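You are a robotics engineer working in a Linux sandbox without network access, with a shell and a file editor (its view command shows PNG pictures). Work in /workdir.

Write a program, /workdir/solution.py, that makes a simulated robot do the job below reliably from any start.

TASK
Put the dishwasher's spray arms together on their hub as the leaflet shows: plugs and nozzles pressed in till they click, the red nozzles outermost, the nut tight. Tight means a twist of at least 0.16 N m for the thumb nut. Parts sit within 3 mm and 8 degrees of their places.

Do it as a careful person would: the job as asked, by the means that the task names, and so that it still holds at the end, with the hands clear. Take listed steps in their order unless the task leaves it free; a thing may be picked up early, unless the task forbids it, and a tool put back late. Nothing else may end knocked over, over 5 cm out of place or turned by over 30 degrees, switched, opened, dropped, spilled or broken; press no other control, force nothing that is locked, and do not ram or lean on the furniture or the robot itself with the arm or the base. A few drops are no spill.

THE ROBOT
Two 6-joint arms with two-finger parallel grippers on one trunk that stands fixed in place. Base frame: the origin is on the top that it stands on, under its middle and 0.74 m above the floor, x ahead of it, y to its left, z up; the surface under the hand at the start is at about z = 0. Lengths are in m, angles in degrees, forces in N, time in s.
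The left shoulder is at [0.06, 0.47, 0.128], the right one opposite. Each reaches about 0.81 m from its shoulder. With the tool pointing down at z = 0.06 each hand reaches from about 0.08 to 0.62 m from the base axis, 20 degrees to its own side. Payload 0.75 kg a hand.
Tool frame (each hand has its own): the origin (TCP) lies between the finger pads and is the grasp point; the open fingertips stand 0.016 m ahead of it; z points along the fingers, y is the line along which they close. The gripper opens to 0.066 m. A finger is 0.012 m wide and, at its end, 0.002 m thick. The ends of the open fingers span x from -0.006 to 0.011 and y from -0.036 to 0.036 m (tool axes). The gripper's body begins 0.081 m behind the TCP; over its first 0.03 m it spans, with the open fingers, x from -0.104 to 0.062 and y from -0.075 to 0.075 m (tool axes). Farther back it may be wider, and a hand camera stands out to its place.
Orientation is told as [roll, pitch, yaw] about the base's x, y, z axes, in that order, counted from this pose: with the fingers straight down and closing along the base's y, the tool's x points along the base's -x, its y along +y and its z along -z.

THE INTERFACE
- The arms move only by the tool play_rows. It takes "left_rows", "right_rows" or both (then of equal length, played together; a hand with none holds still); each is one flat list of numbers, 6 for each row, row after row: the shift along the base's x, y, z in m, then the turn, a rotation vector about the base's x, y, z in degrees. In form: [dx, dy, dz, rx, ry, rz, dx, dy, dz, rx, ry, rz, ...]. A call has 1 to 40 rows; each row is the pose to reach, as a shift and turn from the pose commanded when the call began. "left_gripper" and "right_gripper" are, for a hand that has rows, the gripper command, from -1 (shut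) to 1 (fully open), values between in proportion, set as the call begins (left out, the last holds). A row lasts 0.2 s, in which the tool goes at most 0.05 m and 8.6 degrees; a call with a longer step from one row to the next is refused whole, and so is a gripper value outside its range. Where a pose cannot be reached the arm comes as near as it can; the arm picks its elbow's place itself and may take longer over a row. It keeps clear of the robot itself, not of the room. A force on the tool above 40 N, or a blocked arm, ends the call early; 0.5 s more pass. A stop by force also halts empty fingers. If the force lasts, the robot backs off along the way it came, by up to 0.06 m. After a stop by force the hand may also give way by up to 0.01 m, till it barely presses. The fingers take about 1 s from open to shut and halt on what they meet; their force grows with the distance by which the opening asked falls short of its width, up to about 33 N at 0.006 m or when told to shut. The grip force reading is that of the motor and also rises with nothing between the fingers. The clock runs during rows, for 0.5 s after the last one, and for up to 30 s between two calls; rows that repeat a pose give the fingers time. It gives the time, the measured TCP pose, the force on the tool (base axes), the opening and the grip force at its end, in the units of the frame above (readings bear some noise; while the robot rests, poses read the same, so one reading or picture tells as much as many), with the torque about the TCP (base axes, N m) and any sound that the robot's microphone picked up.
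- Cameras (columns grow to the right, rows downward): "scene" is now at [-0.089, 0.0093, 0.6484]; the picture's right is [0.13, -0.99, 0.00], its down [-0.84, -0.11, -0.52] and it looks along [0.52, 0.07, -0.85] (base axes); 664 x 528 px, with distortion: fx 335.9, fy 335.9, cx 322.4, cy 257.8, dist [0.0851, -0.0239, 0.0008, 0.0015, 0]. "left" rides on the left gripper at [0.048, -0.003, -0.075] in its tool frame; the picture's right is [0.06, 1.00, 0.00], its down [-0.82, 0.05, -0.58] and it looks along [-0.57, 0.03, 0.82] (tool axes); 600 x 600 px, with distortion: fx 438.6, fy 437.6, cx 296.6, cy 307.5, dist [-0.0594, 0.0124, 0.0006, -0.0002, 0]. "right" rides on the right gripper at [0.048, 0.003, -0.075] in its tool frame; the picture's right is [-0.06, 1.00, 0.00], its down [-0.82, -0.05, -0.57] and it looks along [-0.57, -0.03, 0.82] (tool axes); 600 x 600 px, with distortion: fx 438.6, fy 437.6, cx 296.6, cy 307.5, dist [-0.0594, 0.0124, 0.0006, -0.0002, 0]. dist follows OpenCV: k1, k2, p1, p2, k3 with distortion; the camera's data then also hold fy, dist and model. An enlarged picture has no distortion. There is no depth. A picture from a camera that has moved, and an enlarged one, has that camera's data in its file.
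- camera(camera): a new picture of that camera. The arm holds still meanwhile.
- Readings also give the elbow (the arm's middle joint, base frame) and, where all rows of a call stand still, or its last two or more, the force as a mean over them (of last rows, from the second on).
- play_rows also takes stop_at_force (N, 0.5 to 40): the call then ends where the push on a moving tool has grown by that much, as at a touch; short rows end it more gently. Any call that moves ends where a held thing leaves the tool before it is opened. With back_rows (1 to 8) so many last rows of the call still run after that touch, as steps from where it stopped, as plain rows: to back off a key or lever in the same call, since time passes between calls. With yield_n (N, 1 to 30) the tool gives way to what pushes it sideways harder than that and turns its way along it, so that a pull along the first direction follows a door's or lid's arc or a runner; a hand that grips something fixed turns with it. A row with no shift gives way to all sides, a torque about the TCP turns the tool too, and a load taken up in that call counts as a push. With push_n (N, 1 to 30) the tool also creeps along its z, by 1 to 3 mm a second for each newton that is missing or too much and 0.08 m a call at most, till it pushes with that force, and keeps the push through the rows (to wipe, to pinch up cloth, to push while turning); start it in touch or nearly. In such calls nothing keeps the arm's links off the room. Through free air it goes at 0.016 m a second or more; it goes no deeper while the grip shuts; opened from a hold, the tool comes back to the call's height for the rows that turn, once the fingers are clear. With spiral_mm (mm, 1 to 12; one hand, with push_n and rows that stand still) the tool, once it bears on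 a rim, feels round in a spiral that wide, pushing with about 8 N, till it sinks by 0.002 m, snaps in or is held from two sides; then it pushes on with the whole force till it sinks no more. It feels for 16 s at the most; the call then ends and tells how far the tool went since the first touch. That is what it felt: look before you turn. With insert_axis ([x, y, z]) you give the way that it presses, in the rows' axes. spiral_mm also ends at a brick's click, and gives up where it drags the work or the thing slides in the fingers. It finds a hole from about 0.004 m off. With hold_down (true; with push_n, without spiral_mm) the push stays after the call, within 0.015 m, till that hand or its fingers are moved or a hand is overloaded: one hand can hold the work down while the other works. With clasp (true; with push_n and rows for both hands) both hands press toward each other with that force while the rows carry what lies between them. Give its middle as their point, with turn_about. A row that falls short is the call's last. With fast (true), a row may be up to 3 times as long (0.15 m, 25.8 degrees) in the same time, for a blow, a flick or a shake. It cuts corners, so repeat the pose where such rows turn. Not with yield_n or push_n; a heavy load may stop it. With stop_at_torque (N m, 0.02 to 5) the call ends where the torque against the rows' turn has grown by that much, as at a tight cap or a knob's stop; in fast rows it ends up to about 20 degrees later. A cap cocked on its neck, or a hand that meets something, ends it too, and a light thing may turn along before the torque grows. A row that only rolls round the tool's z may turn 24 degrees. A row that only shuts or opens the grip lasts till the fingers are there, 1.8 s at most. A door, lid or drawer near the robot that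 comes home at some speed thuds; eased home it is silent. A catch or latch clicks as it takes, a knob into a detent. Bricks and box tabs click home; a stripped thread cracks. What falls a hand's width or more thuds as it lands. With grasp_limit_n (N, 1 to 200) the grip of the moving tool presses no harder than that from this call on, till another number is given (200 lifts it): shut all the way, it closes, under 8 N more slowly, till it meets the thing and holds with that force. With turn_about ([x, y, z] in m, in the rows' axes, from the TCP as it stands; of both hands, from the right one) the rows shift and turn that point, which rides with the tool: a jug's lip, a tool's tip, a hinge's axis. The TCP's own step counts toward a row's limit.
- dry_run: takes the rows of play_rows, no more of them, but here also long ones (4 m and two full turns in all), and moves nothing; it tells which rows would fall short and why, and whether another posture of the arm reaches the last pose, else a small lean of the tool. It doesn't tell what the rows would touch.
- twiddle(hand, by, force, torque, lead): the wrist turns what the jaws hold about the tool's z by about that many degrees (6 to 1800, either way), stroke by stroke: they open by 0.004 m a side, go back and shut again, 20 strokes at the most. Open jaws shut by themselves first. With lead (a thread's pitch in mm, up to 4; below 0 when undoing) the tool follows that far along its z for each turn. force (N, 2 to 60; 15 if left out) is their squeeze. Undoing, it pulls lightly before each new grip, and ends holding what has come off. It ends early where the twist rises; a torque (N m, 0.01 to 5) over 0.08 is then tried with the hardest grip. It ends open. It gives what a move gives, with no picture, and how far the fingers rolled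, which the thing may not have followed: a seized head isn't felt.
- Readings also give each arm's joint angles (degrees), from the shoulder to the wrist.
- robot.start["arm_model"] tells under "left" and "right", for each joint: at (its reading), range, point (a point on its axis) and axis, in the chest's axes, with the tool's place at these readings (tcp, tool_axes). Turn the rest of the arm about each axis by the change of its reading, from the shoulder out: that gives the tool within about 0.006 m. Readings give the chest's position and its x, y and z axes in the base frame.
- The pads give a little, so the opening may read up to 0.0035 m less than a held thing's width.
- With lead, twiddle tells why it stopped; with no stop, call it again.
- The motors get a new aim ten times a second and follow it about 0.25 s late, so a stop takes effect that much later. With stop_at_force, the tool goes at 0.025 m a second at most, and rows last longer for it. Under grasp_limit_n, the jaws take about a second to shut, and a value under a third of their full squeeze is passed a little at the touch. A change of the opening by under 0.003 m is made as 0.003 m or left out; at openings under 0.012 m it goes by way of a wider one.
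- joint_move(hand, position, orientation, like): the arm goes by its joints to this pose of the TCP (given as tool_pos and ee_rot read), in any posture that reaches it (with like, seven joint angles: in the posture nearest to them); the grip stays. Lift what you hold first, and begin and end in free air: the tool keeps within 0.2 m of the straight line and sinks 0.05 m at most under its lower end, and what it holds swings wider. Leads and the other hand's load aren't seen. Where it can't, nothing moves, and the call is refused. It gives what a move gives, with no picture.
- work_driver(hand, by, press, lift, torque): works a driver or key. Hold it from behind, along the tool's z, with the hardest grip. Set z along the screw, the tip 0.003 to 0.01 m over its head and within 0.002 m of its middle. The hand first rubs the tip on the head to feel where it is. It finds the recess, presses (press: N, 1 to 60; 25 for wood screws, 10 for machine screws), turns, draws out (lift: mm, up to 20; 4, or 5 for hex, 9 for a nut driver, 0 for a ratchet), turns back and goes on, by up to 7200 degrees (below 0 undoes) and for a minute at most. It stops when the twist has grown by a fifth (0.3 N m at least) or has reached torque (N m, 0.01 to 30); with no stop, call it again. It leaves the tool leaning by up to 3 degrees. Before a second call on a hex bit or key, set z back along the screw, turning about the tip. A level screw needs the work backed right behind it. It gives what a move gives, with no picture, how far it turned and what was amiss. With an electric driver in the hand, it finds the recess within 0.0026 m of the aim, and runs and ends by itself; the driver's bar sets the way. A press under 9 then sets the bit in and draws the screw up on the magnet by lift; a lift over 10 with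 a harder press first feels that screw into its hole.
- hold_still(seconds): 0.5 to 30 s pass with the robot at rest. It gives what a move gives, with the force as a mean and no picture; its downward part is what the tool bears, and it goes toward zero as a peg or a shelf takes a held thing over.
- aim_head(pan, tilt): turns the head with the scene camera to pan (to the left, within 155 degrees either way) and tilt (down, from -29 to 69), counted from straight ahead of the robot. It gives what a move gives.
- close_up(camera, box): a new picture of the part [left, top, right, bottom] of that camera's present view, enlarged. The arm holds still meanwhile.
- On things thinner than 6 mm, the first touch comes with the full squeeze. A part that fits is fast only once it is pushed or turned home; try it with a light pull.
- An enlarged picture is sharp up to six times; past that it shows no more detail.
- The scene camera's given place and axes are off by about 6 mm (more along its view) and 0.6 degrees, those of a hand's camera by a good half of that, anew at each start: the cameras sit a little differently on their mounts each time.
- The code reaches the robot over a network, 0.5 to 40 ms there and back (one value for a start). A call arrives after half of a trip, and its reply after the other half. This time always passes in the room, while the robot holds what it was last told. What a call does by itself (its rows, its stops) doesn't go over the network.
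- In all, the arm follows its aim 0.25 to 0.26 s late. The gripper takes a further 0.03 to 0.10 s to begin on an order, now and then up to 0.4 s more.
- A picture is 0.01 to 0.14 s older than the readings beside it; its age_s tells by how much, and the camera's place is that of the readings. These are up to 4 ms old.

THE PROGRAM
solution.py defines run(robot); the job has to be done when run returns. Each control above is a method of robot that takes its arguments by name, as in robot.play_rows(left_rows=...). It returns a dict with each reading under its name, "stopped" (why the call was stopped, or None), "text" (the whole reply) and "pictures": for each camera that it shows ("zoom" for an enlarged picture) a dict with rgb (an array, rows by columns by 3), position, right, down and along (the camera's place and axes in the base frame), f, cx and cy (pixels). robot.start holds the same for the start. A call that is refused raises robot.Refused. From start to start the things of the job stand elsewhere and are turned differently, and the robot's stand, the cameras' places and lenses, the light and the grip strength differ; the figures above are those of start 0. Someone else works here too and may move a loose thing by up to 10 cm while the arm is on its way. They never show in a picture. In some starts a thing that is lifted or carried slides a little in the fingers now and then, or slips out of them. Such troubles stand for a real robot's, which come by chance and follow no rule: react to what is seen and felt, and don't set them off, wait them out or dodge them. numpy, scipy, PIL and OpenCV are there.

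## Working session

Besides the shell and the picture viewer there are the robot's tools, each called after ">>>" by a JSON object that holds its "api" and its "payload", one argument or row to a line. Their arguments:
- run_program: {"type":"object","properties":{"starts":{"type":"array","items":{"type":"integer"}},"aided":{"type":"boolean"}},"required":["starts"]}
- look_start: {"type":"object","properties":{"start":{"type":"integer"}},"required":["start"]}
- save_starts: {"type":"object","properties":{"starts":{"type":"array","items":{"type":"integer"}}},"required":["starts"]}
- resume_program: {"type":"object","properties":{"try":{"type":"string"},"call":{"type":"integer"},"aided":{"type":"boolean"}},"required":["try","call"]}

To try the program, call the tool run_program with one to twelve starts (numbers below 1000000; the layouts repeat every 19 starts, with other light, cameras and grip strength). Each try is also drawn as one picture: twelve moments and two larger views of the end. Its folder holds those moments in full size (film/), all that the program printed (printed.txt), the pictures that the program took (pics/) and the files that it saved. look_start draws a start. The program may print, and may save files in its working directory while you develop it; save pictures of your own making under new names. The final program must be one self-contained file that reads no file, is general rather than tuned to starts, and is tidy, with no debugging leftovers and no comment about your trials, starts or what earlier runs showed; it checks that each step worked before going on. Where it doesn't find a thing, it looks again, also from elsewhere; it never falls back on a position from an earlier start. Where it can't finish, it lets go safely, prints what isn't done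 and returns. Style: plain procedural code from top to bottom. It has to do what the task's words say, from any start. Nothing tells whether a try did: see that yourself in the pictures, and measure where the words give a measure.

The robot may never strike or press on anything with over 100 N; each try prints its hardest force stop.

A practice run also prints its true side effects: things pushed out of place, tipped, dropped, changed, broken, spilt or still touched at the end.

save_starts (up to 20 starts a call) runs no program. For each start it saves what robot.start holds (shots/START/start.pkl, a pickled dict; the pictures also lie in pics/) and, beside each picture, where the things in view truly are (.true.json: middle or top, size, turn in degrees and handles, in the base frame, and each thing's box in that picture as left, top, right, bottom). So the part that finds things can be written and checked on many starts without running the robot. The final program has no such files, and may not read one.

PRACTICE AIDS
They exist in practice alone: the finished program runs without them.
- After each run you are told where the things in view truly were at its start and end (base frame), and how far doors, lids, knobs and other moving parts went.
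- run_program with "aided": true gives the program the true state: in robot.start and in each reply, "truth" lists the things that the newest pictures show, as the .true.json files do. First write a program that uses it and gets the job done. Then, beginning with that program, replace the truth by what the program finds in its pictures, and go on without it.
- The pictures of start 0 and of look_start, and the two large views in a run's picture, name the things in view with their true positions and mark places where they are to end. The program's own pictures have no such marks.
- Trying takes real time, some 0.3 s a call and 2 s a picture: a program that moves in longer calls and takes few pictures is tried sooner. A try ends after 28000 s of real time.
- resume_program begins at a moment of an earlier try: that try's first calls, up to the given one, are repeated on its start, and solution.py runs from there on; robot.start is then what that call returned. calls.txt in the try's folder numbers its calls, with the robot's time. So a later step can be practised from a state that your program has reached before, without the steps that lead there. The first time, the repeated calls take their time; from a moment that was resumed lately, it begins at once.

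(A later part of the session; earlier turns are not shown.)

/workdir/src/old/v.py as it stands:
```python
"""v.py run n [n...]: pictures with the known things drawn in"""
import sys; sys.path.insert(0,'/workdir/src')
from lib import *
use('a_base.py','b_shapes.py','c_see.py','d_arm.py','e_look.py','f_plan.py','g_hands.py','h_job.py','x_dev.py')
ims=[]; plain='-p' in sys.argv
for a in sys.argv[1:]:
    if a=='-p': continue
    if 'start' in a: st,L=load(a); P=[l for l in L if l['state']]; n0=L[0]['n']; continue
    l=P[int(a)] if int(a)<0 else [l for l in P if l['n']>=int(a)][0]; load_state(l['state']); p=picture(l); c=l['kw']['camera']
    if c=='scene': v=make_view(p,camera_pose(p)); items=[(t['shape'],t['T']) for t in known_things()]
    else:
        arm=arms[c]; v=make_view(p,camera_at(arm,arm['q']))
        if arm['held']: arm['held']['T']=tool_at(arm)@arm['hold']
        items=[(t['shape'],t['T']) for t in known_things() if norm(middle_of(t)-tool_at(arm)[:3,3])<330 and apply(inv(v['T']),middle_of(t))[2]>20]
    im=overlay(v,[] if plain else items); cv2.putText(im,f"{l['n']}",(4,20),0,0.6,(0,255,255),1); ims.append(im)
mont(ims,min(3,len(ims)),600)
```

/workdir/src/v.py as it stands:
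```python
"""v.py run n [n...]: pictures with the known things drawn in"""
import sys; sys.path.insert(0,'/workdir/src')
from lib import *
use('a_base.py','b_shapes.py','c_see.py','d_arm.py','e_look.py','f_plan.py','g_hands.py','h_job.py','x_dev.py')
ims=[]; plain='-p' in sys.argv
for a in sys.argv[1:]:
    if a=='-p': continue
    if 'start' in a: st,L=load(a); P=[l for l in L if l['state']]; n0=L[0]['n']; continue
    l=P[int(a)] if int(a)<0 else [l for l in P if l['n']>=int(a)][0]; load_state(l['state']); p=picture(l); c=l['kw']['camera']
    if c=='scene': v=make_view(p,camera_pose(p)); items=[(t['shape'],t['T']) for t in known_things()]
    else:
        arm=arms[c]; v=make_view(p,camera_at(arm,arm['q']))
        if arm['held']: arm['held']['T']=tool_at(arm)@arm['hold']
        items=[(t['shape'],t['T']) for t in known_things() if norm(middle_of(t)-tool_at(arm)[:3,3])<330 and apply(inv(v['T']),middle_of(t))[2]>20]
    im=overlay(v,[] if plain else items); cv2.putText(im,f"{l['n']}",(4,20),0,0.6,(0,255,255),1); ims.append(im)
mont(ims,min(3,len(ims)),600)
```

>>> {"api": "run_program", "payload": {
  "starts": [0,4,9,13,14,18],
  "aided": true
}}

```text
start 0: the program ran to its end; ended at 659 s after 368 calls; force stops 0; side effects: none; picture: runs/023_start0/film.png
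truly, at the start (base frame, m): spray arm hub middle [0.319, 0.113, 0.073], turned -174.0 degrees; bearing ring middle [0.259, 0.286, 0.01], turned -92.0 degrees; wide wash arm middle [0.335, 0.447, 0.019], turned -2.0 degrees; spacer bush middle [0.398, 0.28, 0.015], turned 166.0 degrees; narrow rinse arm middle [0.332, 0.362, 0.016], turned -2.0 degrees; flush plug middle [0.438, -0.138, 0.017], turned -84.0 degrees; flush plug middle [0.446, -0.218, 0.017], turned -84.0 degrees; white nozzle middle [0.254, -0.157, 0.018], turned -84.0 degrees; white nozzle middle [0.262, -0.237, 0.018], turned -84.0 degrees; white nozzle middle [0.36, -0.307, 0.018], turned -84.0 degrees; white nozzle middle [0.344, -0.148, 0.018], turned -84.0 degrees; red nozzle middle [0.261, -0.369, 0.014], turned -179.0 degrees; red nozzle middle [0.352, -0.228, 0.018], turned -84.0 degrees; thumb nut middle [0.455, -0.297, 0.015], turned -84.0 degrees; nozzle tray middle [0.362, -0.231, 0.007], turned -84.0 degrees; spray arm tray middle [0.332, 0.372, 0.006], turned -92.0 degrees
truly, at the end (base frame, m): spray arm hub middle [0.25, 0.001, 0.073], turned -174.0 degrees; wide wash arm middle [0.25, 0.001, 0.073], turned -16.0 degrees; spacer bush middle [0.25, 0.002, 0.097], turned 136.0 degrees; narrow rinse arm middle [0.329, 0.362, 0.016], turned -1.0 degrees; flush plug middle [0.364, -0.032, 0.082], turned -69.0 degrees; flush plug middle [0.137, 0.034, 0.082], turned -114.0 degrees; white nozzle middle [0.254, -0.157, 0.018], turned -84.0 degrees; white nozzle middle [0.262, -0.237, 0.018], turned -84.0 degrees; white nozzle middle [0.36, -0.307, 0.018], turned -84.0 degrees; white nozzle middle [0.344, -0.148, 0.018], turned -84.0 degrees; red nozzle middle [0.261, -0.369, 0.014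], turned -178.0 degrees; red nozzle middle [0.352, -0.228, 0.018], turned -84.0 degrees; thumb nut middle [0.455, -0.297, 0.015], turned -84.0 degrees; blue t-shirt middle [0.478, -0.507, 0.049], its own corners (two of the hem, then the upper outer ends) [[0.596, -0.51, 0.007], [0.453, -0.521, 0.006], [0.593, -0.442, 0.006], [0.551, -0.571, 0.006]], the middle of its top edge [0.341, -0.484, 0.009], 12% lying open; spray arm tray middle [0.332, 0.372, 0.006], turned -92.0 degrees; laundry basket middle [0.475, -0.504, 0.04], turned -90.0 degrees
0.46] [ 0.23  0.08 -0.07] 0.9 218
    settle 2 0.3 0.1
    width 39.3 39.74 [-0.18  0.04 -0.11]
  [342] STOP stopped in row 5 (left hand): the held thing left the tool; the commanded pose is now the measured one
Trying again, as the left arm was stopped: stopped in row 5 (left hand): the held thing left the tool; the commanded pose is now the measured one.
== trouble: call 342 (own 342) t 611.8
    survey hub 0.88 [243.52   5.02   0.  ] 0.0
    turn wide arm 0.0 0.32
    survey narrow arm 1.36 [319.17 365.32  16.75] 0.0
    survey nut 1.46 [ 444.54 -287.71   16.75] 0.0
    survey red nozzle 1.22 [ 342.81 -218.89   21.25] 0.0
    survey red nozzle 1.14 [ 257.56 -359.51   13.22] 90.0
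    survey white nozzle 1.3 [ 335.33 -141.11   21.25] 0.0
    survey white nozzle 1.27 [ 247.08 -151.58   21.25] 0.0
    survey white nozzle 1.26 [ 254.56 -229.36   21.25] 0.0
    survey white nozzle 1.25 [ 351.79 -298.17   21.25] 0.0
    grip narrow arm left 1.02 (np.float64(0.0), array([ 21.8 ,   2.06, 129.99,  -0.9 ,  49.04,  18.01]))
    spot narrow arm [ 4.08 -1.49 -0.1 ] [-0.21 -0.44  0.22] 0.91 229
    spot narrow arm [-0.07 -0.17  0.22] [ 0.05  0.18 -0.01] 0.9 218
    settle 0 0.52 -0.29
    width 39.3 39.74 [-0.41  0.01  0.29]
    hold [-0.96 -0.08  0.38 -1.56  0.15  0.1 ] 0.74 150 (0, 0, 0, 0, 0, 0)
    spot hub [-3.29 -1.49 -1.9 ] [ 0.23 -0.25 -0.  ] 0.54 140
Trying again, as the hub is not where it was.
== trouble: call 359 (own 359) t 639.2
Giving up: the tries are used up.
    hold [-0.16 -0.    0.38  1.23 -0.25 -0.04] 0.78 156 (0, 0, 0, 0, 0, 0)
    settle 0 0.37 -0.5
Not fitted: narrow arm, nut, white nozzle, white nozzle, white nozzle, white nozzle, red nozzle, red nozzle
calls 368 sim 658.8 real 853
   T spray arm hub [0.25, 0.001, 0.073] -174.0 0
   T wide wash arm [0.25, 0.001, 0.073] -16.0 0
   T spacer bush [0.25, 0.002, 0.097] 136.0 0
   T narrow rinse arm [0.329, 0.362, 0.016] -1.0 0
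   T flush plug [0.364, -0.032, 0.082] -69.0 0
   T flush plug [0.137, 0.034, 0.082] -114.0 0
   T white nozzle [0.254, -0.157, 0.018] -84.0 0
   T white nozzle [0.262, -0.237, 0.018] -84.0 0
   T white nozzle [0.36, -0.307, 0.018] -84.0 0
   T white nozzle [0.344, -0.148, 0.018] -84.0 0
   T red nozzle [0.261, -0.369, 0.014] -178.0 90
   T red nozzle [0.352, -0.228, 0.018] -84.0 0
   T thumb nut [0.455, -0.297, 0.015] -84.0 0
   T blue t-shirt [0.478, -0.507, 0.049] None None
   T spray arm tray [0.332, 0.372, 0.006] -92.0 0
   T laundry basket [0.475, -0.504, 0.04] -90.0 0

start 4: the program ran to its end; ended at 774 s after 447 calls; force stops 0; side effects: none; picture: runs/023_start4/film.png
truly, at the start (base frame, m): spray arm hub middle [0.384, -0.026, 0.073], turned -23.0 degrees; bearing ring middle [0.281, 0.188, 0.01], turned -82.0 degrees; wide wash arm middle [0.326, 0.36, 0.019], turned 8.0 degrees; spacer bush middle [0.429, 0.181, 0.015], turned -13.0 degrees; narrow rinse arm middle [0.339, 0.276, 0.016], turned 8.0 degrees; flush plug middle [0.46, -0.242, 0.017], turned -87.0 degrees; flush plug middle [0.464, -0.322, 0.017], turned -87.0 degrees; white nozzle middle [0.275, -0.25, 0.018], turned -87.0 degrees; white nozzle middle [0.279, -0.33, 0.018], turned -87.0 degrees; white nozzle middle [0.373, -0.406, 0.018], turned -87.0 degrees; white nozzle middle [0.365, -0.246, 0.018], turned -87.0 degrees; red nozzle middle [0.173, -0.379, 0.009], turned -116.0 degrees; red nozzle middle [0.369, -0.326, 0.018], turned -87.0 degrees; thumb nut middle [0.468, -0.402, 0.015], turned -87.0 degrees; nozzle tray middle [0.379, -0.331, 0.007], turned -87.0 degrees; spray arm tray middle [0.337, 0.286, 0.006], turned -82.0 degrees
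truly, at the end (base frame, m): spray arm hub middle [0.277, -0.04, 0.073], turned -24.0 degrees; bearing ring middle [0.276, -0.04, 0.055], turned -35.0 degrees; wide wash arm middle [0.277, -0.04, 0.073], turned -29.0 degrees; spacer bush middle [0.276, -0.04, 0.097], turned -13.0 degrees; narrow rinse arm middle [0.276, -0.04, 0.118], turned -30.0 degrees; flush plug middle [0.38, -0.098, 0.082], turned -86.0 degrees; flush plug middle [0.174, 0.017, 0.082], turned -31.0 degrees; white nozzle middle [0.275, -0.251, 0.018], turned -87.0 degrees; white nozzle middle [0.278, -0.331, 0.018], turned -87.0 degrees; white nozzle middle [0.372, -0.406, 0.018], turned -87.0 degrees; white nozzle middle [0.365, -0.247, 0.018], turned -87.0 degrees; red nozzle middle [0.173, -0.379, 0.009], turned -116.0 degrees; red nozzle middle [0.368, -0.326, 0.018], turned -87.0 degrees; thumb nut middle [0.418, -0.29, 0.015], turned -75.0 degrees; blue t-shirt middle [0.478, -0.607, 0.049], its own corners (two of the hem, then the upper outer ends) [[0.596, -0.61, 0.007], [0.453, -0.621, 0.006], [0.593, -0.542, 0.006], [0.551, -0.671, 0.006]], the middle of its top edge [0.341, -0.584, 0.009], 12% lying open; nozzle tray middle [0.379, -0.331, 0.007], turned -87.0 degrees
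6
    settle 3 0.55 -0.29
    hold [ 0.19  0.04 -0.68 -0.1   1.27 -0.02] 0.65 42 (-4, 0, -4, 0, -12, 0)
    spot hub [0.57 0.94 1.31] [-0.9   0.07  0.01] 1.0 74
    lined up 4.14 -0.96
    settle 4 0.38 0.51
    hold [-0.59 -0.18 -0.61 -1.22  4.32  0.24] 0.66 41 (-4, 0, -4, 0, -12, 0)
    spot hub [-0.18 -0.77 -1.07] [0.88 0.97 0.  ] 0.76 81
    lined up 3.62 2.37
    settle 0 0.4 -1.12
    hold [ 0.86  0.23 -0.23  0.61 -2.79  0.04] 0.65 40 (-4, 0, -4, 0, -12, 0)
    spot hub [-0.4  -0.01 -0.23] [-0.43  0.35  0.02] 0.8 74
    lined up 0.98 -0.74
    hold [-0.18 -0.02  0.54  0.55 -0.99  0.  ] 0.65 42 (-4, 0, -4, 0, -12, 0)
    over seat [-0.15 -4.47 14.56] [ 0.39  0.07 14.87]
    hold [-0.81 -0.24 -0.11 -1.12  3.63  0.29] 0.68 42 (-4, 0, -4, 0, -12, 0)
    spot hub [0.27 0.02 0.01] [ 0.32  0.14 -0.01] 0.54 112
Trying again, as the hub is not where it was.
== trouble: call 434 (own 434) t 745.0
    survey hub 0.77 [273.65 -37.17   0.  ] 0.0
    turn narrow arm 0.0 0.26
    turn wide arm 0.0 0.22
    survey red nozzle 1.18 [ 369.74 -329.59   21.25] 0.0
    survey red nozzle 1.18 [ 171.2  -380.27    8.47] 90.0
    survey white nozzle 1.28 [ 276.99 -334.07   21.25] 0.0
    survey white nozzle 1.25 [ 365.25 -247.31   21.25] 0.0
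    survey white nozzle 1.25 [ 272.51 -251.8    21.25] 0.0
    survey white nozzle 1.24 [ 374.22 -411.86   21.25] 0.0
Trying again, as there is no way to put the nut in place as it is held.
== trouble: call 439 (own 439) t 749.8
Giving up: the tries are used up.
    hold [ 0.13  0.24  4.15  1.71 -2.99 -0.05] 0.7 47 (0, 0, 4, 0, 0, 0)
    settle 0 0.66 -0.6
Not fitted: nut, white nozzle, white nozzle, white nozzle, white nozzle, red nozzle, red nozzle
calls 447 sim 773.7 real 1037
   T spray arm hub [0.277, -0.04, 0.073] -24.0 0
   T bearing ring [0.276, -0.04, 0.055] -35.0 0
   T wide wash arm [0.277, -0.04, 0.073] -29.0 0
   T spacer bush [0.276, -0.04, 0.097] -13.0 0
   T narrow rinse arm [0.276, -0.04, 0.118] -30.0 0
   T flush plug [0.38, -0.098, 0.082] -86.0 0
   T flush plug [0.174, 0.017, 0.082] -31.0 0
   T white nozzle [0.275, -0.251, 0.018] -87.0 0
   T white nozzle [0.278, -0.331, 0.018] -87.0 0
   T white nozzle [0.372, -0.406, 0.018] -87.0 0
   T white nozzle [0.365, -0.247, 0.018] -87.0 0
   T red nozzle [0.173, -0.379, 0.009] -116.0 90
   T red nozzle [0.368, -0.326, 0.018] -87.0 0
   T thumb nut [0.418, -0.29, 0.015] -75.0 0
   T blue t-shirt [0.478, -0.607, 0.049] None None
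   T nozzle tray [0.379, -0.331, 0.007] -87.0 0

start 9: the program ran to its end; ended at 785 s after 450 calls; force stops 0; side effects: none; picture: runs/023_start9/film.png
truly, at the start (base frame, m): spray arm hub middle [0.329, 0.008, 0.073], turned -165.0 degrees; bearing ring middle [0.265, 0.241, 0.01], turned -90.0 degrees; wide wash arm middle [0.335, 0.403, 0.019], turned 0.0 degrees; spacer bush middle [0.468, 0.229, 0.015], turned 98.0 degrees; narrow rinse arm middle [0.335, 0.318, 0.016], turned 0.0 degrees; flush plug middle [0.415, -0.183, 0.017], turned -87.0 degrees; flush plug middle [0.419, -0.262, 0.017], turned -87.0 degrees; white nozzle middle [0.231, -0.191, 0.018], turned -87.0 degrees; white nozzle middle [0.234, -0.271, 0.018], turned -87.0 degrees; white nozzle middle [0.328, -0.347, 0.018], turned -87.0 degrees; white nozzle middle [0.321, -0.187, 0.018], turned -87.0 degrees; red nozzle middle [0.214, -0.349, 0.014], turned -63.0 degrees; red nozzle middle [0.324, -0.267, 0.018], turned -87.0 degrees; thumb nut middle [0.422, -0.342, 0.015], turned -87.0 degrees; nozzle tray middle [0.334, -0.271, 0.007], turned -87.0 degrees; spray arm tray middle [0.335, 0.328, 0.006], turned -90.0 degrees
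truly, at the end (base frame, m): spray arm hub middle [0.25, -0.044, 0.073], turned -158.0 degrees; bearing ring middle [0.25, -0.045, 0.055], turned -59.0 degrees; wide wash arm middle [0.25, -0.045, 0.073], turned -29.0 degrees; spacer bush middle [0.25, -0.044, 0.097], turned 38.0 degrees; narrow rinse arm middle [0.25, -0.044, 0.118], turned -30.0 degrees; flush plug middle [0.147, 0.013, 0.082], turned -44.0 degrees; flush plug middle [0.353, -0.102, 0.082], turned -32.0 degrees; white nozzle middle [0.231, -0.191, 0.018], turned -87.0 degrees; white nozzle middle [0.234, -0.271, 0.018], turned -87.0 degrees; white nozzle middle [0.328, -0.347, 0.018], turned -87.0 degrees; white nozzle middle [0.321, -0.187, 0.018], turned -87.0 degrees; red nozzle middle [0.212, -0.35, 0.014], turned -153.0 degrees; red nozzle middle [0.324, -0.267, 0.018], turned -87.0 degrees; thumb nut middle [0.372, -0.31, 0.015], turned -75.0 degrees; blue t-shirt middle [0.478, -0.556, 0.049], its own corners (two of the hem, then the upper outer ends) [[0.596, -0.56, 0.007], [0.453, -0.571, 0.006], [0.594, -0.492, 0.006], [0.552, -0.62, 0.006]], the middle of its top edge [0.341, -0.534, 0.009], 12% lying open; spray arm tray middle [0.335, 0.328, 0.006], turned -90.0 degrees
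le 1.26 [ 244.08 -271.25   21.25] 0.0
    survey white nozzle 1.26 [ 332.34 -187.48   21.25] 0.0
    survey white nozzle 1.24 [ 338.32 -347.54   21.25] 0.0
    grip nut right 0.11 (np.float64(0.0), array([-45.62,   5.1 , 124.83,  -4.8 ,  48.71,  -2.69]))
    spot nut [-0.42  1.68  0.03] [ 0.14  0.18 -0.  ] 0.79 76
    spot nut [-0.13  0.34 -0.09] [-0.01  0.35  0.  ] 0.7 67
    settle 0 0.89 -0.47
    width 32.0 33.3 [ 0.15 -0.19  0.32]
    hold [-1.26  0.07  2.58  0.34  1.92 -0.  ] 0.69 46 (-4, 0, -4, 0, -12, 0)
    spot hub [3.27 0.6  0.91] [ 0.15  0.14 -0.  ] 0.57 119
    hold [ 0.03 -0.03  0.06 -0.16 -0.16  0.  ] 0.7 47 (0, 0, 4, 0, 0, 0)
    spot hub [0.21 0.93 1.73] [-0.18  0.59  0.  ] 0.54 56
Trying again, as the hub is not where it was.
== trouble: call 434 (own 434) t 746.7
    survey hub 0.85 [258.58 -43.2    0.  ] 0.0
    turn narrow arm 0.0 0.35
    turn wide arm 0.0 0.28
    survey red nozzle 1.3 [ 335.33 -268.26   21.25] 0.0
    survey red nozzle 1.24 [ 220.16 -347.55   13.22] 90.0
    survey white nozzle 1.29 [ 241.09 -191.97   21.25] 0.0
    survey white nozzle 1.25 [ 332.34 -187.48   21.25] 0.0
    survey white nozzle 1.24 [ 244.08 -271.25   21.25] 0.0
    survey white nozzle 1.23 [ 338.32 -347.54   21.25] 0.0
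    hold [-0.07  0.01  0.09  0.05 -0.04 -0.  ] 0.69 46 (-4, 0, -4, 0, -12, 0)
    spot hub [3.31 0.51 1.05] [ 0.14  0.15 -0.  ] 0.53 101
Trying again, as the hub is not where it was.
== trouble: call 441 (own 441) t 760.8
Giving up: the tries are used up.
    hold [-0.22  0.07  0.23 -0.25  0.1   0.01] 0.7 47 (0, 0, 0, 0, 0, 0)
    settle 0 0.42 -0.73
Not fitted: nut, white nozzle, white nozzle, white nozzle, white nozzle, red nozzle, red nozzle
calls 450 sim 784.7 real 1065
   T spray arm hub [0.25, -0.044, 0.073] -158.0 0
   T bearing ring [0.25, -0.045, 0.055] -59.0 0
   T wide wash arm [0.25, -0.045, 0.073] -29.0 0
   T spacer bush [0.25, -0.044, 0.097] 38.0 0
   T narrow rinse arm [0.25, -0.044, 0.118] -30.0 0
   T flush plug [0.147, 0.013, 0.082] -44.0 0
   T flush plug [0.353, -0.102, 0.082] -32.0 0
   T white nozzle [0.231, -0.191, 0.018] -87.0 0
   T white nozzle [0.234, -0.271, 0.018] -87.0 0
   T white nozzle [0.328, -0.347, 0.018] -87.0 0
   T white nozzle [0.321, -0.187, 0.018] -87.0 0
   T red nozzle [0.212, -0.35, 0.014] -153.0 90
   T red nozzle [0.324, -0.267, 0.018] -87.0 0
   T thumb nut [0.372, -0.31, 0.015] -75.0 0
   T blue t-shirt [0.478, -0.556, 0.049] None None
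   T spray arm tray [0.335, 0.328, 0.006] -90.0 0

start 13: the program ran to its end; ended at 556 s after 301 calls; force stops 0; side effects: none; picture: runs/023_start13/film.png
truly, at the start (base frame, m): spray arm hub middle [0.309, 0.037, 0.073], turned -87.0 degrees; bearing ring middle [0.27, 0.243, 0.01], turned -87.0 degrees; wide wash arm middle [0.333, 0.409, 0.019], turned 3.0 degrees; spacer bush middle [0.391, 0.267, 0.015], turned 19.0 degrees; narrow rinse arm middle [0.337, 0.324, 0.016], turned 3.0 degrees; flush plug middle [0.43, -0.168, 0.017], turned -79.0 degrees; flush plug middle [0.446, -0.247, 0.017], turned -79.0 degrees; white nozzle middle [0.248, -0.205, 0.018], turned -79.0 degrees; white nozzle middle [0.264, -0.284, 0.018], turned -79.0 degrees; white nozzle middle [0.368, -0.344, 0.018], turned -79.0 degrees; white nozzle middle [0.337, -0.187, 0.018], turned -79.0 degrees; red nozzle middle [0.235, -0.383, 0.014], turned 84.0 degrees; red nozzle middle [0.353, -0.266, 0.018], turned -79.0 degrees; thumb nut middle [0.462, -0.325, 0.015], turned -79.0 degrees; nozzle tray middle [0.363, -0.269, 0.007], turned -79.0 degrees; spray arm tray middle [0.336, 0.334, 0.006], turned -87.0 degrees
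truly, at the end (base frame, m): spray arm hub middle [0.251, -0.043, 0.073], turned -85.0 degrees; bearing ring middle [0.252, -0.043, 0.055], turned -44.0 degrees; wide wash arm middle [0.252, -0.043, 0.073], turned -33.0 degrees; spacer bush middle [0.251, -0.043, 0.097], turned -32.0 degrees; narrow rinse arm middle [0.251, -0.042, 0.118], turned -33.0 degrees; flush plug middle [0.35, -0.108, 0.082], turned -66.0 degrees; flush plug middle [0.153, 0.022, 0.082], turned -24.0 degrees; white nozzle middle [0.248, -0.205, 0.018], turned -79.0 degrees; white nozzle middle [0.264, -0.284, 0.018], turned -79.0 degrees; white nozzle middle [0.368, -0.344, 0.018], turned -79.0 degrees; white nozzle middle [0.337, -0.187, 0.018], turned -79.0 degrees; red nozzle middle [0.235, -0.383, 0.014], turned 31.0 degrees; red nozzle middle [0.353, -0.266, 0.018], turned -79.0 degrees; thumb nut middle [0.251, -0.043, 0.148], turned 171.0 degrees; blue t-shirt middle [0.478, -0.556, 0.049], its own corners (two of the hem, then the upper outer ends) [[0.596, -0.56, 0.007], [0.453, -0.571, 0.006], [0.594, -0.492, 0.006], [0.552, -0.62, 0.006]], the middle of its top edge [0.341, -0.534, 0.009], 12% lying open; spray arm tray middle [0.336, 0.334, 0.006], turned -87.0 degrees
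s there is no way to take the nut as it lies.
== trouble: call 293 (own 293) t 494.6
    survey hub 0.86 [255.57 -37.17   0.  ] 0.0
    turn narrow arm 0.0 0.26
    turn wide arm 0.0 0.26
    survey nut 1.05 [355.08 -44.71  16.65] 90.0
    survey red nozzle 1.3 [ 356.27 -262.27   21.25] 0.0
    survey red nozzle 1.19 [ 238.11 -383.45   13.22] 90.0
    survey white nozzle 1.32 [ 253.06 -200.94   21.25] 0.0
    survey white nozzle 1.28 [ 268.02 -280.22   21.25] 0.0
    survey white nozzle 1.26 [ 372.73 -341.55   21.25] 0.0
    survey white nozzle 1.23 [ 341.31 -184.49   21.25] 0.0
    grip nut right 40 None
    grip nut left 40 None
    rests [ 0.02  0.03 10.   10.   10.   10.   10.   10.   10.   10.   10.   10.  ]
Trying again, as there is no way to take the nut as it lies.
== trouble: call 297 (own 297) t 494.6
    survey hub 0.85 [255.57 -37.17   0.  ] 0.0
    turn narrow arm 0.0 0.27
    turn wide arm 0.0 0.26
    survey nut 1.05 [355.08 -44.71  16.65] 90.0
    survey red nozzle 1.29 [ 356.27 -262.27   21.25] 0.0
    survey red nozzle 1.19 [ 238.11 -383.45   13.22] 90.0
    survey white nozzle 1.32 [ 253.06 -200.94   21.25] 0.0
    survey white nozzle 1.29 [ 268.02 -280.22   21.25] 0.0
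    survey white nozzle 1.25 [ 372.73 -341.55   21.25] 0.0
    survey white nozzle 1.23 [ 341.31 -184.49   21.25] 0.0
    grip nut right 40 None
    grip nut left 40 None
    rests [ 0.02  0.03 10.   10.   10.   10.   10.   10.   10.   10.   10.   10.  ]
Trying again, as there is no way to take the nut as it lies.
== trouble: call 301 (own 301) t 494.6
Giving up: the tries are used up.
Not fitted: nut, white nozzle, white nozzle, white nozzle, white nozzle, red nozzle, red nozzle
calls 301 sim 494.6 real 760
   T spray arm hub [0.251, -0.043, 0.073] -85.0 0
   T bearing ring [0.252, -0.043, 0.055] -44.0 0
   T wide wash arm [0.252, -0.043, 0.073] -33.0 0
   T spacer bush [0.251, -0.043, 0.097] -32.0 0
   T narrow rinse arm [0.251, -0.042, 0.118] -33.0 0
   T flush plug [0.35, -0.108, 0.082] -66.0 0
   T flush plug [0.153, 0.022, 0.082] -24.0 0
   T white nozzle [0.248, -0.205, 0.018] -79.0 0
   T white nozzle [0.264, -0.284, 0.018] -79.0 0
   T white nozzle [0.368, -0.344, 0.018] -79.0 0
   T white nozzle [0.337, -0.187, 0.018] -79.0 0
   T red nozzle [0.235, -0.383, 0.014] 31.0 90
   T red nozzle [0.353, -0.266, 0.018] -79.0 0
   T thumb nut [0.251, -0.043, 0.148] 171.0 0
   T blue t-shirt [0.478, -0.556, 0.049] None None
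   T spray arm tray [0.336, 0.334, 0.006] -87.0 0

start 14: the program ran to its end; ended at 873 s after 440 calls; force stops 0; side effects: none; picture: runs/023_start14/film.png
truly, at the start (base frame, m): spray arm hub middle [0.296, -0.104, 0.073], turned 111.0 degrees; bearing ring middle [0.246, 0.14, 0.01], turned -86.0 degrees; wide wash arm middle [0.303, 0.307, 0.019], turned 4.0 degrees; spacer bush middle [0.439, 0.154, 0.015], turned -38.0 degrees; narrow rinse arm middle [0.31, 0.223, 0.016], turned 4.0 degrees; flush plug middle [0.44, -0.306, 0.017], turned -90.0 degrees; flush plug middle [0.44, -0.386, 0.017], turned -90.0 degrees; white nozzle middle [0.255, -0.306, 0.018], turned -90.0 degrees; white nozzle middle [0.255, -0.386, 0.018], turned -90.0 degrees; white nozzle middle [0.345, -0.466, 0.018], turned -90.0 degrees; white nozzle middle [0.345, -0.306, 0.018], turned -90.0 degrees; red nozzle middle [0.229, -0.577, 0.009], turned -131.0 degrees; red nozzle middle [0.345, -0.386, 0.018], turned -90.0 degrees; thumb nut middle [0.44, -0.466, 0.015], turned -90.0 degrees; nozzle tray middle [0.355, -0.391, 0.007], turned -90.0 degrees; spray arm tray middle [0.309, 0.233, 0.006], turned -86.0 degrees
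truly, at the end (base frame, m): spray arm hub middle [0.247, -0.061, 0.073], turned 109.0 degrees; bearing ring middle [0.247, -0.062, 0.055], turned -162.0 degrees; wide wash arm middle [0.246, -0.061, 0.073], turned 147.0 degrees; spacer bush middle [0.247, -0.061, 0.097], turned -53.0 degrees; narrow rinse arm middle [0.247, -0.061, 0.118], turned -30.0 degrees; flush plug middle [0.147, 0.002, 0.082], turned -33.0 degrees; flush plug middle [0.346, -0.125, 0.082], turned -44.0 degrees; white nozzle middle [0.255, -0.306, 0.018], turned -90.0 degrees; white nozzle middle [0.255, -0.386, 0.018], turned -90.0 degrees; white nozzle middle [0.345, -0.466, 0.018], turned -90.0 degrees; white nozzle middle [0.345, -0.306, 0.018], turned -90.0 degrees; red nozzle middle [0.229, -0.577, 0.009], turned -131.0 degrees; red nozzle middle [0.345, -0.386, 0.018], turned -90.0 degrees; thumb nut middle [0.247, -0.061, 0.148], turned 178.0 degrees; nozzle tray middle [0.355, -0.391, 0.007], turned -90.0 degrees; blue t-shirt middle [0.478, -0.656, 0.049], its own corners (two of the hem, then the upper outer ends) [[0.596, -0.66, 0.007], [0.453, -0.671, 0.006], [0.594, -0.592, 0.006], [0.552, -0.72, 0.006]], the middle of its top edge [0.341, -0.634, 0.009], 12% lying open
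call 425 (own 425) t 817.2
    survey hub 0.86 [252.56 -52.24   0.  ] 0.0
    turn narrow arm 0.0 0.33
    turn wide arm 0.0 0.25
    survey nut 0
    survey red nozzle 1.23 [ 351.78 -375.96   21.25] 0.0
    survey red nozzle 1.19 [ 239.02 -564.13    8.47] 90.0
    survey white nozzle 1.33 [ 351.78 -455.24   21.25] 0.0
    survey white nozzle 1.33 [ 260.54 -296.68   21.25] 0.0
    survey white nozzle 1.29 [ 260.54 -375.96   21.25] 0.0
    survey white nozzle 1.23 [ 350.29 -295.18   21.25] 0.0
    hunt nut [ 200. -100.    0.] 1.08 [62.65 34.94 16.65]
    grip nut right 40 None
    grip nut left 40 None
    rests [ 0.02  0.03 10.   10.   10.   10.   10.   10.   10.   10.   10.   10.  ]
Trying again, as there is no way to take the nut as it lies.
== trouble: call 432 (own 432) t 840.4
    survey hub 0.86 [252.56 -52.24   0.  ] 0.0
    turn narrow arm 0.0 0.33
    turn wide arm 0.0 0.25
    survey nut 0
    survey red nozzle 1.24 [ 351.78 -375.96   21.25] 0.0
    survey red nozzle 1.17 [ 239.02 -564.13    8.47] 90.0
    survey white nozzle 1.34 [ 351.78 -455.24   21.25] 0.0
    survey white nozzle 1.31 [ 260.54 -296.68   21.25] 0.0
    survey white nozzle 1.28 [ 260.54 -375.96   21.25] 0.0
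    survey white nozzle 1.24 [ 350.29 -295.18   21.25] 0.0
    hunt nut [ 200. -100.    0.] 1.07 [62.64 34.95 16.65]
    grip nut right 40 None
    grip nut left 40 None
    rests [ 0.02  0.03 10.   10.   10.   10.   10.   10.   10.   10.   10.   10.  ]
Trying again, as there is no way to take the nut as it lies.
== trouble: call 439 (own 439) t 862.7
Giving up: the tries are used up.
Not fitted: nut, white nozzle, white nozzle, white nozzle, white nozzle, red nozzle, red nozzle
calls 440 sim 872.5 real 1161
   T spray arm hub [0.247, -0.061, 0.073] 109.0 0
   T bearing ring [0.247, -0.062, 0.055] -162.0 0
   T wide wash arm [0.246, -0.061, 0.073] 147.0 0
   T spacer bush [0.247, -0.061, 0.097] -53.0 0
   T narrow rinse arm [0.247, -0.061, 0.118] -30.0 0
   T flush plug [0.147, 0.002, 0.082] -33.0 0
   T flush plug [0.346, -0.125, 0.082] -44.0 0
   T white nozzle [0.255, -0.306, 0.018] -90.0 0
   T white nozzle [0.255, -0.386, 0.018] -90.0 0
   T white nozzle [0.345, -0.466, 0.018] -90.0 0
   T white nozzle [0.345, -0.306, 0.018] -90.0 0
   T red nozzle [0.229, -0.577, 0.009] -131.0 90
   T red nozzle [0.345, -0.386, 0.018] -90.0 0
   T thumb nut [0.247, -0.061, 0.148] 178.0 0
   T nozzle tray [0.355, -0.391, 0.007] -90.0 0
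   T blue t-shirt [0.478, -0.656, 0.049] None None

start 18: the program ran to its end; ended at 548 s after 301 calls; force stops 0; side effects: none; picture: runs/023_start18/film.png
truly, at the start (base frame, m): spray arm hub middle [0.379, -0.005, 0.073], turned 104.0 degrees; bearing ring middle [0.274, 0.238, 0.01], turned -87.0 degrees; wide wash arm middle [0.334, 0.405, 0.019], turned 3.0 degrees; spacer bush middle [0.412, 0.21, 0.015], turned -69.0 degrees; narrow rinse arm middle [0.339, 0.32, 0.016], turned 3.0 degrees; flush plug middle [0.453, -0.197, 0.017], turned -87.0 degrees; flush plug middle [0.458, -0.277, 0.017], turned -87.0 degrees; white nozzle middle [0.269, -0.207, 0.018], turned -87.0 degrees; white nozzle middle [0.273, -0.287, 0.018], turned -87.0 degrees; white nozzle middle [0.367, -0.362, 0.018], turned -87.0 degrees; white nozzle middle [0.359, -0.202, 0.018], turned -87.0 degrees; red nozzle middle [0.167, -0.4, 0.009], turned -117.0 degrees; red nozzle middle [0.363, -0.282, 0.018], turned -87.0 degrees; thumb nut middle [0.462, -0.357, 0.015], turned -87.0 degrees; nozzle tray middle [0.373, -0.286, 0.007], turned -87.0 degrees; spray arm tray middle [0.339, 0.33, 0.006], turned -87.0 degrees
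truly, at the end (base frame, m): spray arm hub middle [0.268, -0.035, 0.073], turned 91.0 degrees; bearing ring middle [0.268, -0.035, 0.055], turned -56.0 degrees; wide wash arm middle [0.268, -0.035, 0.073], turned -28.0 degrees; spacer bush middle [0.268, -0.035, 0.097], turned -66.0 degrees; narrow rinse arm middle [0.268, -0.035, 0.118], turned -28.0 degrees; flush plug middle [0.372, -0.09, 0.082], turned -83.0 degrees; flush plug middle [0.164, 0.02, 0.082], turned -26.0 degrees; white nozzle middle [0.269, -0.207, 0.018], turned -87.0 degrees; white nozzle middle [0.273, -0.287, 0.018], turned -87.0 degrees; white nozzle middle [0.367, -0.362, 0.018], turned -87.0 degrees; white nozzle middle [0.358, -0.202, 0.018], turned -87.0 degrees; red nozzle middle [0.167, -0.4, 0.009], turned -117.0 degrees; red nozzle middle [0.363, -0.282, 0.018], turned -87.0 degrees; thumb nut middle [0.268, -0.035, 0.148], turned 163.0 degrees; blue t-shirt middle [0.478, -0.556, 0.049], its own corners (two of the hem, then the upper outer ends) [[0.596, -0.56, 0.007], [0.453, -0.571, 0.006], [0.594, -0.492, 0.006], [0.552, -0.62, 0.006]], the middle of its top edge [0.341, -0.534, 0.009], 12% lying open; laundry basket middle [0.475, -0.554, 0.04], turned -90.0 degrees
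 as there is no way to take the nut as it lies.
== trouble: call 293 (own 293) t 488.4
    survey hub 0.85 [273.65 -31.14   0.  ] 0.0
    turn narrow arm 0.0 0.27
    turn wide arm 0.0 0.26
    survey nut 0.98 [374.67 -37.18  16.65] 90.0
    survey red nozzle 1.25 [ 371.23 -280.22   21.25] 0.0
    survey red nozzle 1.18 [ 175.72 -396.85    8.47] 90.0
    survey white nozzle 1.27 [ 366.74 -199.45   21.25] 0.0
    survey white nozzle 1.24 [ 275.5  -205.43   21.25] 0.0
    survey white nozzle 1.24 [ 279.99 -286.2    21.25] 0.0
    survey white nozzle 1.2 [ 375.72 -361.     21.25] 0.0
    grip nut right 40 None
    grip nut left 40 None
    rests [ 0.02  0.02 10.   10.   10.   10.   10.   10.   10.   10.   10.   10.  ]
Trying again, as there is no way to take the nut as it lies.
== trouble: call 297 (own 297) t 488.4
    survey hub 0.86 [273.65 -31.14   0.  ] 0.0
    turn narrow arm 0.0 0.27
    turn wide arm 0.0 0.26
    survey nut 0.98 [374.67 -37.18  16.65] 90.0
    survey red nozzle 1.24 [ 371.23 -280.22   21.25] 0.0
    survey red nozzle 1.16 [ 175.72 -396.85    8.47] 90.0
    survey white nozzle 1.26 [ 366.74 -199.45   21.25] 0.0
    survey white nozzle 1.25 [ 275.5  -205.43   21.25] 0.0
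    survey white nozzle 1.24 [ 279.99 -286.2    21.25] 0.0
    survey white nozzle 1.23 [ 375.72 -361.     21.25] 0.0
    grip nut right 40 None
    grip nut left 40 None
    rests [ 0.02  0.02 10.   10.   10.   10.   10.   10.   10.   10.   10.   10.  ]
Trying again, as there is no way to take the nut as it lies.
== trouble: call 301 (own 301) t 488.4
Giving up: the tries are used up.
Not fitted: nut, white nozzle, white nozzle, white nozzle, white nozzle, red nozzle, red nozzle
calls 301 sim 488.4 real 761
   T spray arm hub [0.268, -0.035, 0.073] 91.0 0
   T bearing ring [0.268, -0.035, 0.055] -56.0 0
   T wide wash arm [0.268, -0.035, 0.073] -28.0 0
   T spacer bush [0.268, -0.035, 0.097] -66.0 0
   T narrow rinse arm [0.268, -0.035, 0.118] -28.0 0
   T flush plug [0.372, -0.09, 0.082] -83.0 0
   T flush plug [0.164, 0.02, 0.082] -26.0 0
   T white nozzle [0.269, -0.207, 0.018] -87.0 0
   T white nozzle [0.273, -0.287, 0.018] -87.0 0
   T white nozzle [0.367, -0.362, 0.018] -87.0 0
   T white nozzle [0.358, -0.202, 0.018] -87.0 0
   T red nozzle [0.167, -0.4, 0.009] -117.0 90
   T red nozzle [0.363, -0.282, 0.018] -87.0 0
   T thumb nut [0.268, -0.035, 0.148] 163.0 0
   T blue t-shirt [0.478, -0.556, 0.049] None None
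   T laundry basket [0.475, -0.554, 0.04] -90.0 0
```

```bash
cd /workdir; for d in runs/023_*; do echo "#### $d"; grep -E "^==|Trying|Giving|Not fitted|together|STOP|Error|Traceback|^calls|heard" $d/printed.txt | cut -c1-150 | sed 's/ (own [0-9]*)//' | tr '\n' ';' ; echo; done
```

```text
#### runs/023_start0
== calibrated: call 27 t 53.6;== calibrated: call 57 t 116.2;Trying again, as the ring hangs on the spindle.;== trouble: call 78 t 155.8;== ring: call 100 t 195.7;Trying again, as the hub is not where it was.;== trouble: call 110 t 216.1;Trying again, as the hub is not where it was.;== trouble: call 117 t 230.9;== wide arm: call 159 t 305.1;  [192] ['heard: snap'];== plug: call 195 t 361.4;  [230] ['heard: snap'];== plug: call 233 t 418.8;== spacer: call 272 t 482.1;Trying again, as the hub is not where it was.;== trouble: call 282 t 501.6;Trying again, as the hub is not where it was.;== trouble: call 289 t 515.6;Trying again, as the hub is not where it was.;== trouble: call 312 t 557.5;Trying again, as the hub is not where it was.;== trouble: call 319 t 571.3;  [342] STOP stopped in row 5 (left hand): the held thing left the tool; the commanded pose is now the measured one;Trying again, as the left arm was stopped: stopped in row 5 (left hand): the held thing left the tool; the commanded pose is now the measured one.;== trouble: call 342 t 611.8;Trying again, as the hub is not where it was.;== trouble: call 359 t 639.2;Giving up: the tries are used up.;Not fitted: narrow arm, nut, white nozzle, white nozzle, white nozzle, white nozzle, red nozzle, red nozzle;calls 368 sim 658.8 real 853;
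#### runs/023_start13
== calibrated: call 27 t 54.4;== calibrated: call 57 t 117.5;== ring: call 89 t 173.4;== wide arm: call 117 t 221.9;  [160] ['heard: snap'];== plug: call 163 t 295.8;  [197] ['heard: snap'];== plug: call 200 t 352.3;== spacer: call 225 t 396.3;== narrow arm: call 249 t 437.3;Trying again, as the nut is not on its seat.;== trouble: call 279 t 485.4;Trying again, as there is no way to take the nut as it lies.;== trouble: call 285 t 494.6;Trying again, as there is no way to take the nut as it lies.;== trouble: call 289 t 494.6;Trying again, as there is no way to take the nut as it lies.;== trouble: call 293 t 494.6;Trying again, as there is no way to take the nut as it lies.;== trouble: call 297 t 494.6;Trying again, as there is no way to take the nut as it lies.;== trouble: call 301 t 494.6;Giving up: the tries are used up.;Not fitted: nut, white nozzle, white nozzle, white nozzle, white nozzle, red nozzle, red nozzle;calls 301 sim 494.6 real 760;
#### runs/023_start14
== calibrated: call 27 t 52.5;Trying again, as the left hand's views do not agree.;== trouble: call 56 t 111.4;== calibrated: call 91 t 184.9;== ring: call 118 t 229.2;== wide arm: call 147 t 282.3;  [185] ['heard: snap'];== plug: call 188 t 347.7;Trying again, as the wide arm is not where it was.;== trouble: call 200 t 371.1;Trying again, as the wide arm is not where it was.;== trouble: call 207 t 388.1;Trying again, as the wide arm is not where it was.;== trouble: call 233 t 442.0;Trying again, as the wide arm is not where it was.;== trouble: call 242 t 461.2;Trying again, as the wide arm is not where it was.;== trouble: call 274 t 524.2;  [304] ['heard: snap'];== plug: call 307 t 577.0;== spacer: call 332 t 620.5;== narrow arm: call 356 t 661.7;Trying again, as the nut is not on its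 seat.;== trouble: call 384 t 707.4;Trying again, as there is no way to take the nut as it lies.;== trouble: call 392 t 729.6;Trying again, as there is no way to take the nut as it lies.;== trouble: call 418 t 795.8;Trying again, as there is no way to take the nut as it lies.;== trouble: call 425 t 817.2;Trying again, as there is no way to take the nut as it lies.;== trouble: call 432 t 840.4;Trying again, as there is no way to take the nut as it lies.;== trouble: call 439 t 862.7;Giving up: the tries are used up.;Not fitted: nut, white nozzle, white nozzle, white nozzle, white nozzle, red nozzle, red nozzle;calls 440 sim 872.5 real 1161;
#### runs/023_start18
== calibrated: call 27 t 54.7;== calibrated: call 58 t 119.0;== ring: call 87 t 169.1;== wide arm: call 117 t 219.7;  [149] ['heard: snap'];== plug: call 152 t 275.1;  [188] ['heard: snap'];== plug: call 191 t 334.7;== spacer: call 218 t 381.8;== narrow arm: call 244 t 424.4;Trying again, as the nut is not on its seat.;== trouble: call 279 t 479.2;Trying again, as there is no way to take the nut as it lies.;== trouble: call 285 t 488.4;Trying again, as there is no way to take the nut as it lies.;== trouble: call 289 t 488.4;Trying again, as there is no way to take the nut as it lies.;== trouble: call 293 t 488.4;Trying again, as there is no way to take the nut as it lies.;== trouble: call 297 t 488.4;Trying again, as there is no way to take the nut as it lies.;== trouble: call 301 t 488.4;Giving up: the tries are used up.;Not fitted: nut, white nozzle, white nozzle, white nozzle, white nozzle, red nozzle, red nozzle;calls 301 sim 488.4 real 761;
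#### runs/023_start4
== calibrated: call 27 t 55.8;Trying again, as the hub is not where it was.;== trouble: call 29 t 61.0;== calibrated: call 63 t 134.7;== ring: call 89 t 180.5;== wide arm: call 117 t 227.8;  [147] ['heard: snap'];== plug: call 150 t 281.2;  [183] ['heard: snap'];== plug: call 186 t 336.7;== spacer: call 214 t 385.4;== narrow arm: call 239 t 428.0;Trying again, as the hub is not where it was.;== trouble: call 259 t 462.7;Trying again, as the nut could not be lined up.;== trouble: call 294 t 514.8;Trying again, as the nut could not be lined up.;== trouble: call 358 t 618.3;Trying again, as the nut could not be lined up.;== trouble: call 384 t 657.9;Trying again, as the hub is not where it was.;== trouble: call 434 t 745.0;Trying again, as there is no way to put the nut in place as it is held.;== trouble: call 439 t 749.8;Giving up: the tries are used up.;Not fitted: nut, white nozzle, white nozzle, white nozzle, white nozzle, red nozzle, red nozzle;calls 447 sim 773.7 real 1037;
#### runs/023_start9
== calibrated: call 27 t 54.1;== calibrated: call 58 t 117.5;Trying again, as the ring hangs on the spindle.;== trouble: call 79 t 157.4;== ring: call 102 t 198.9;== wide arm: call 131 t 247.6;Trying again, as the wide arm is not where it was.;== trouble: call 144 t 272.4;  [179] ['heard: snap'];== plug: call 182 t 334.1;  [216] ['heard: snap'];== plug: call 219 t 389.0;== spacer: call 247 t 438.1;== narrow arm: call 272 t 479.5;Trying again, as the nut could not be lined up.;== trouble: call 311 t 539.6;Trying again, as the nut could not be lined up.;== trouble: call 341 t 584.3;Trying again, as the nut could not be lined up.;== trouble: call 384 t 657.1;Trying again, as the hub is not where it was.;== trouble: call 409 t 696.8;Trying again, as the hub is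 not where it was.;== trouble: call 434 t 746.7;Trying again, as the hub is not where it was.;== trouble: call 441 t 760.8;Giving up: the tries are used up.;Not fitted: nut, white nozzle, white nozzle, white nozzle, white nozzle, red nozzle, red nozzle;calls 450 sim 784.7 real 1065;
```

```bash
cd /workdir; grep -B14 "nut is not on its seat" runs/023_start13/printed.txt | cut -c1-120; grep -B3 "nut is not on its seat" runs/023_start1[48]/printed.txt | cut -c1-150; grep -B3 "ring hangs" runs/023_start[09]/printed.txt | cut -c1-150;  grep -h -B1 "is not where it was" runs/023_start*/printed.txt | grep spot | cut -c1-120; python3 src/v.py -p 023_start13 279 023_start4 290 023_start9 305 023_start0 110 282 023_start14 200
```

```text
    spot hub [0.72 0.79 2.09] [-0.51  0.43  0.  ] 0.95 82
    lined up 1.85 2.05
    settle 1 0.37 0.97
    hold [ 1.42 -0.06 -1.89 -0.19  0.49  0.  ] 0.69 46 (-4, 0, -4, 0, -12, 0)
    spot hub [-0.21  0.18 -0.06] [-0.45  0.05 -0.  ] 1.0 91
    lined up 3.06 2.89
    settle 3 0.53 1.72
    hold [-1.37  0.01  1.75 -0.06 -0.37 -0.  ] 0.71 49 (0, 0, 0, 0, 0, 0)
    spot hub [-0.01 -0.22 -0.23] [-0.11  0.16 -0.  ] 0.99 88
    lined up 0.93 0.21
    hold [ 1.01  0.17  0.16  0.39 -2.1   0.01] 0.68 48 (-4, 0, -4, 0, -12, 0)
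    over seat [0.96 0.69 5.84] [1.21 0.74 5.79]
    spot hub [1.54 0.31 1.93] [-1.04  1.51 -0.01] 0.59 84
    inspect nut [-1.41  0.03  8.48 -0.24  0.88 -0.  ] 0.27 26
Trying again, as the nut is not on its seat.
runs/023_start14/printed.txt-    over seat [-5.67 -0.61  5.51] [-0.45  0.22  7.33]
runs/023_start14/printed.txt-    spot hub [-0.12  0.4   0.49] [-0.82  2.09 -0.01] 0.9 120
runs/023_start14/printed.txt-    inspect nut [ 2.29  0.32  5.83 -0.52 -2.22 -0.  ] 0.47 45
runs/023_start14/printed.txt:Trying again, as the nut is not on its seat.
--
runs/023_start18/printed.txt-    over seat [ 2.07  1.39 11.03] [ 1.7   0.16 12.96]
runs/023_start18/printed.txt-    spot hub [-0.27  0.7   1.72] [-0.28  2.31 -0.03] 0.73 98
runs/023_start18/printed.txt-    inspect nut [-0.96 -0.09 -3.31  1.84 -1.59 -0.04] 0.29 28
runs/023_start18/printed.txt:Trying again, as the nut is not on its seat.
runs/023_start0/printed.txt-    spot hub [0.11 0.32 0.53] [0.37 0.07 0.  ] 0.93 194
runs/023_start0/printed.txt-    lined up 0.45 -1.37
runs/023_start0/printed.txt-    stage 70 [ 0.37 -0.75 77.75]
runs/023_start0/printed.txt:Trying again, as the ring hangs on the spindle.
--
runs/023_start9/printed.txt-    spot hub [0.08 0.46 0.44] [ 0.15  0.04 -0.  ] 0.95 149
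runs/023_start9/printed.txt-    lined up 0.05 -0.89
runs/023_start9/printed.txt-    stage 70 [-0.48 -0.76 78.7 ]
runs/023_start9/printed.txt:Trying again, as the ring hangs on the spindle.
    spot hub [ 0.29 -0.22  0.45] [-0.25 -0.13 -0.  ] 0.52 234
    spot hub [-3.57 -0.14 -0.4 ] [ 0.98 -0.06 -0.  ] 0.49 207
    spot hub [ 0.52 -0.32  0.19] [-0.22 -0.1  -0.  ] 0.53 148
    spot hub [-3.57 -1.01 -1.42] [ 0.31 -0.2   0.  ] 0.42 112
    spot hub [-3.52 -1.32 -2.23] [ 0.35 -0.2  -0.  ] 0.52 137
    spot hub [-3.05 -1.08 -1.47] [ 0.29 -0.37  0.  ] 0.49 135
    spot hub [-3.29 -1.49 -1.9 ] [ 0.23 -0.25 -0.  ] 0.54 140
    spot wide arm [-0.11  0.21 -0.47] [ 0.03  0.09 -0.01] 1.0 36
    spot wide arm [15.46 -9.87  0.08] [-0.29 -0.01 -0.27] 0.41 38
    spot wide arm [-3.3  -4.9  -0.68] [0.   0.02 3.26] 0.59 27
    spot wide arm [1.   0.95 0.18] [-0.24 -0.44 -1.41] 0.68 38
    spot wide arm [ 5.03 -2.62 -0.32] [ 0.01  0.09 -0.05] 0.52 25
    spot hub [-19.5   -5.43  -0.39] [-0.22 -0.46  0.  ] 0.13 41
    spot hub [-0.04 -0.04 -0.11] [-0.17  0.37  0.  ] 1.0 39
    spot hub [0.27 0.02 0.01] [ 0.32  0.14 -0.01] 0.54 112
    spot wide arm [0.11 0.1  0.08] [-0.09 -0.03 -0.42] 0.91 39
    spot hub [-0.09  0.39  0.24] [ 0.17 -0.12 -0.  ] 0.48 111
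    spot hub [0.21 0.93 1.73] [-0.18  0.59  0.  ] 0.54 56
    spot hub [3.31 0.51 1.05] [ 0.14  0.15 -0.  ] 0.53 101
```

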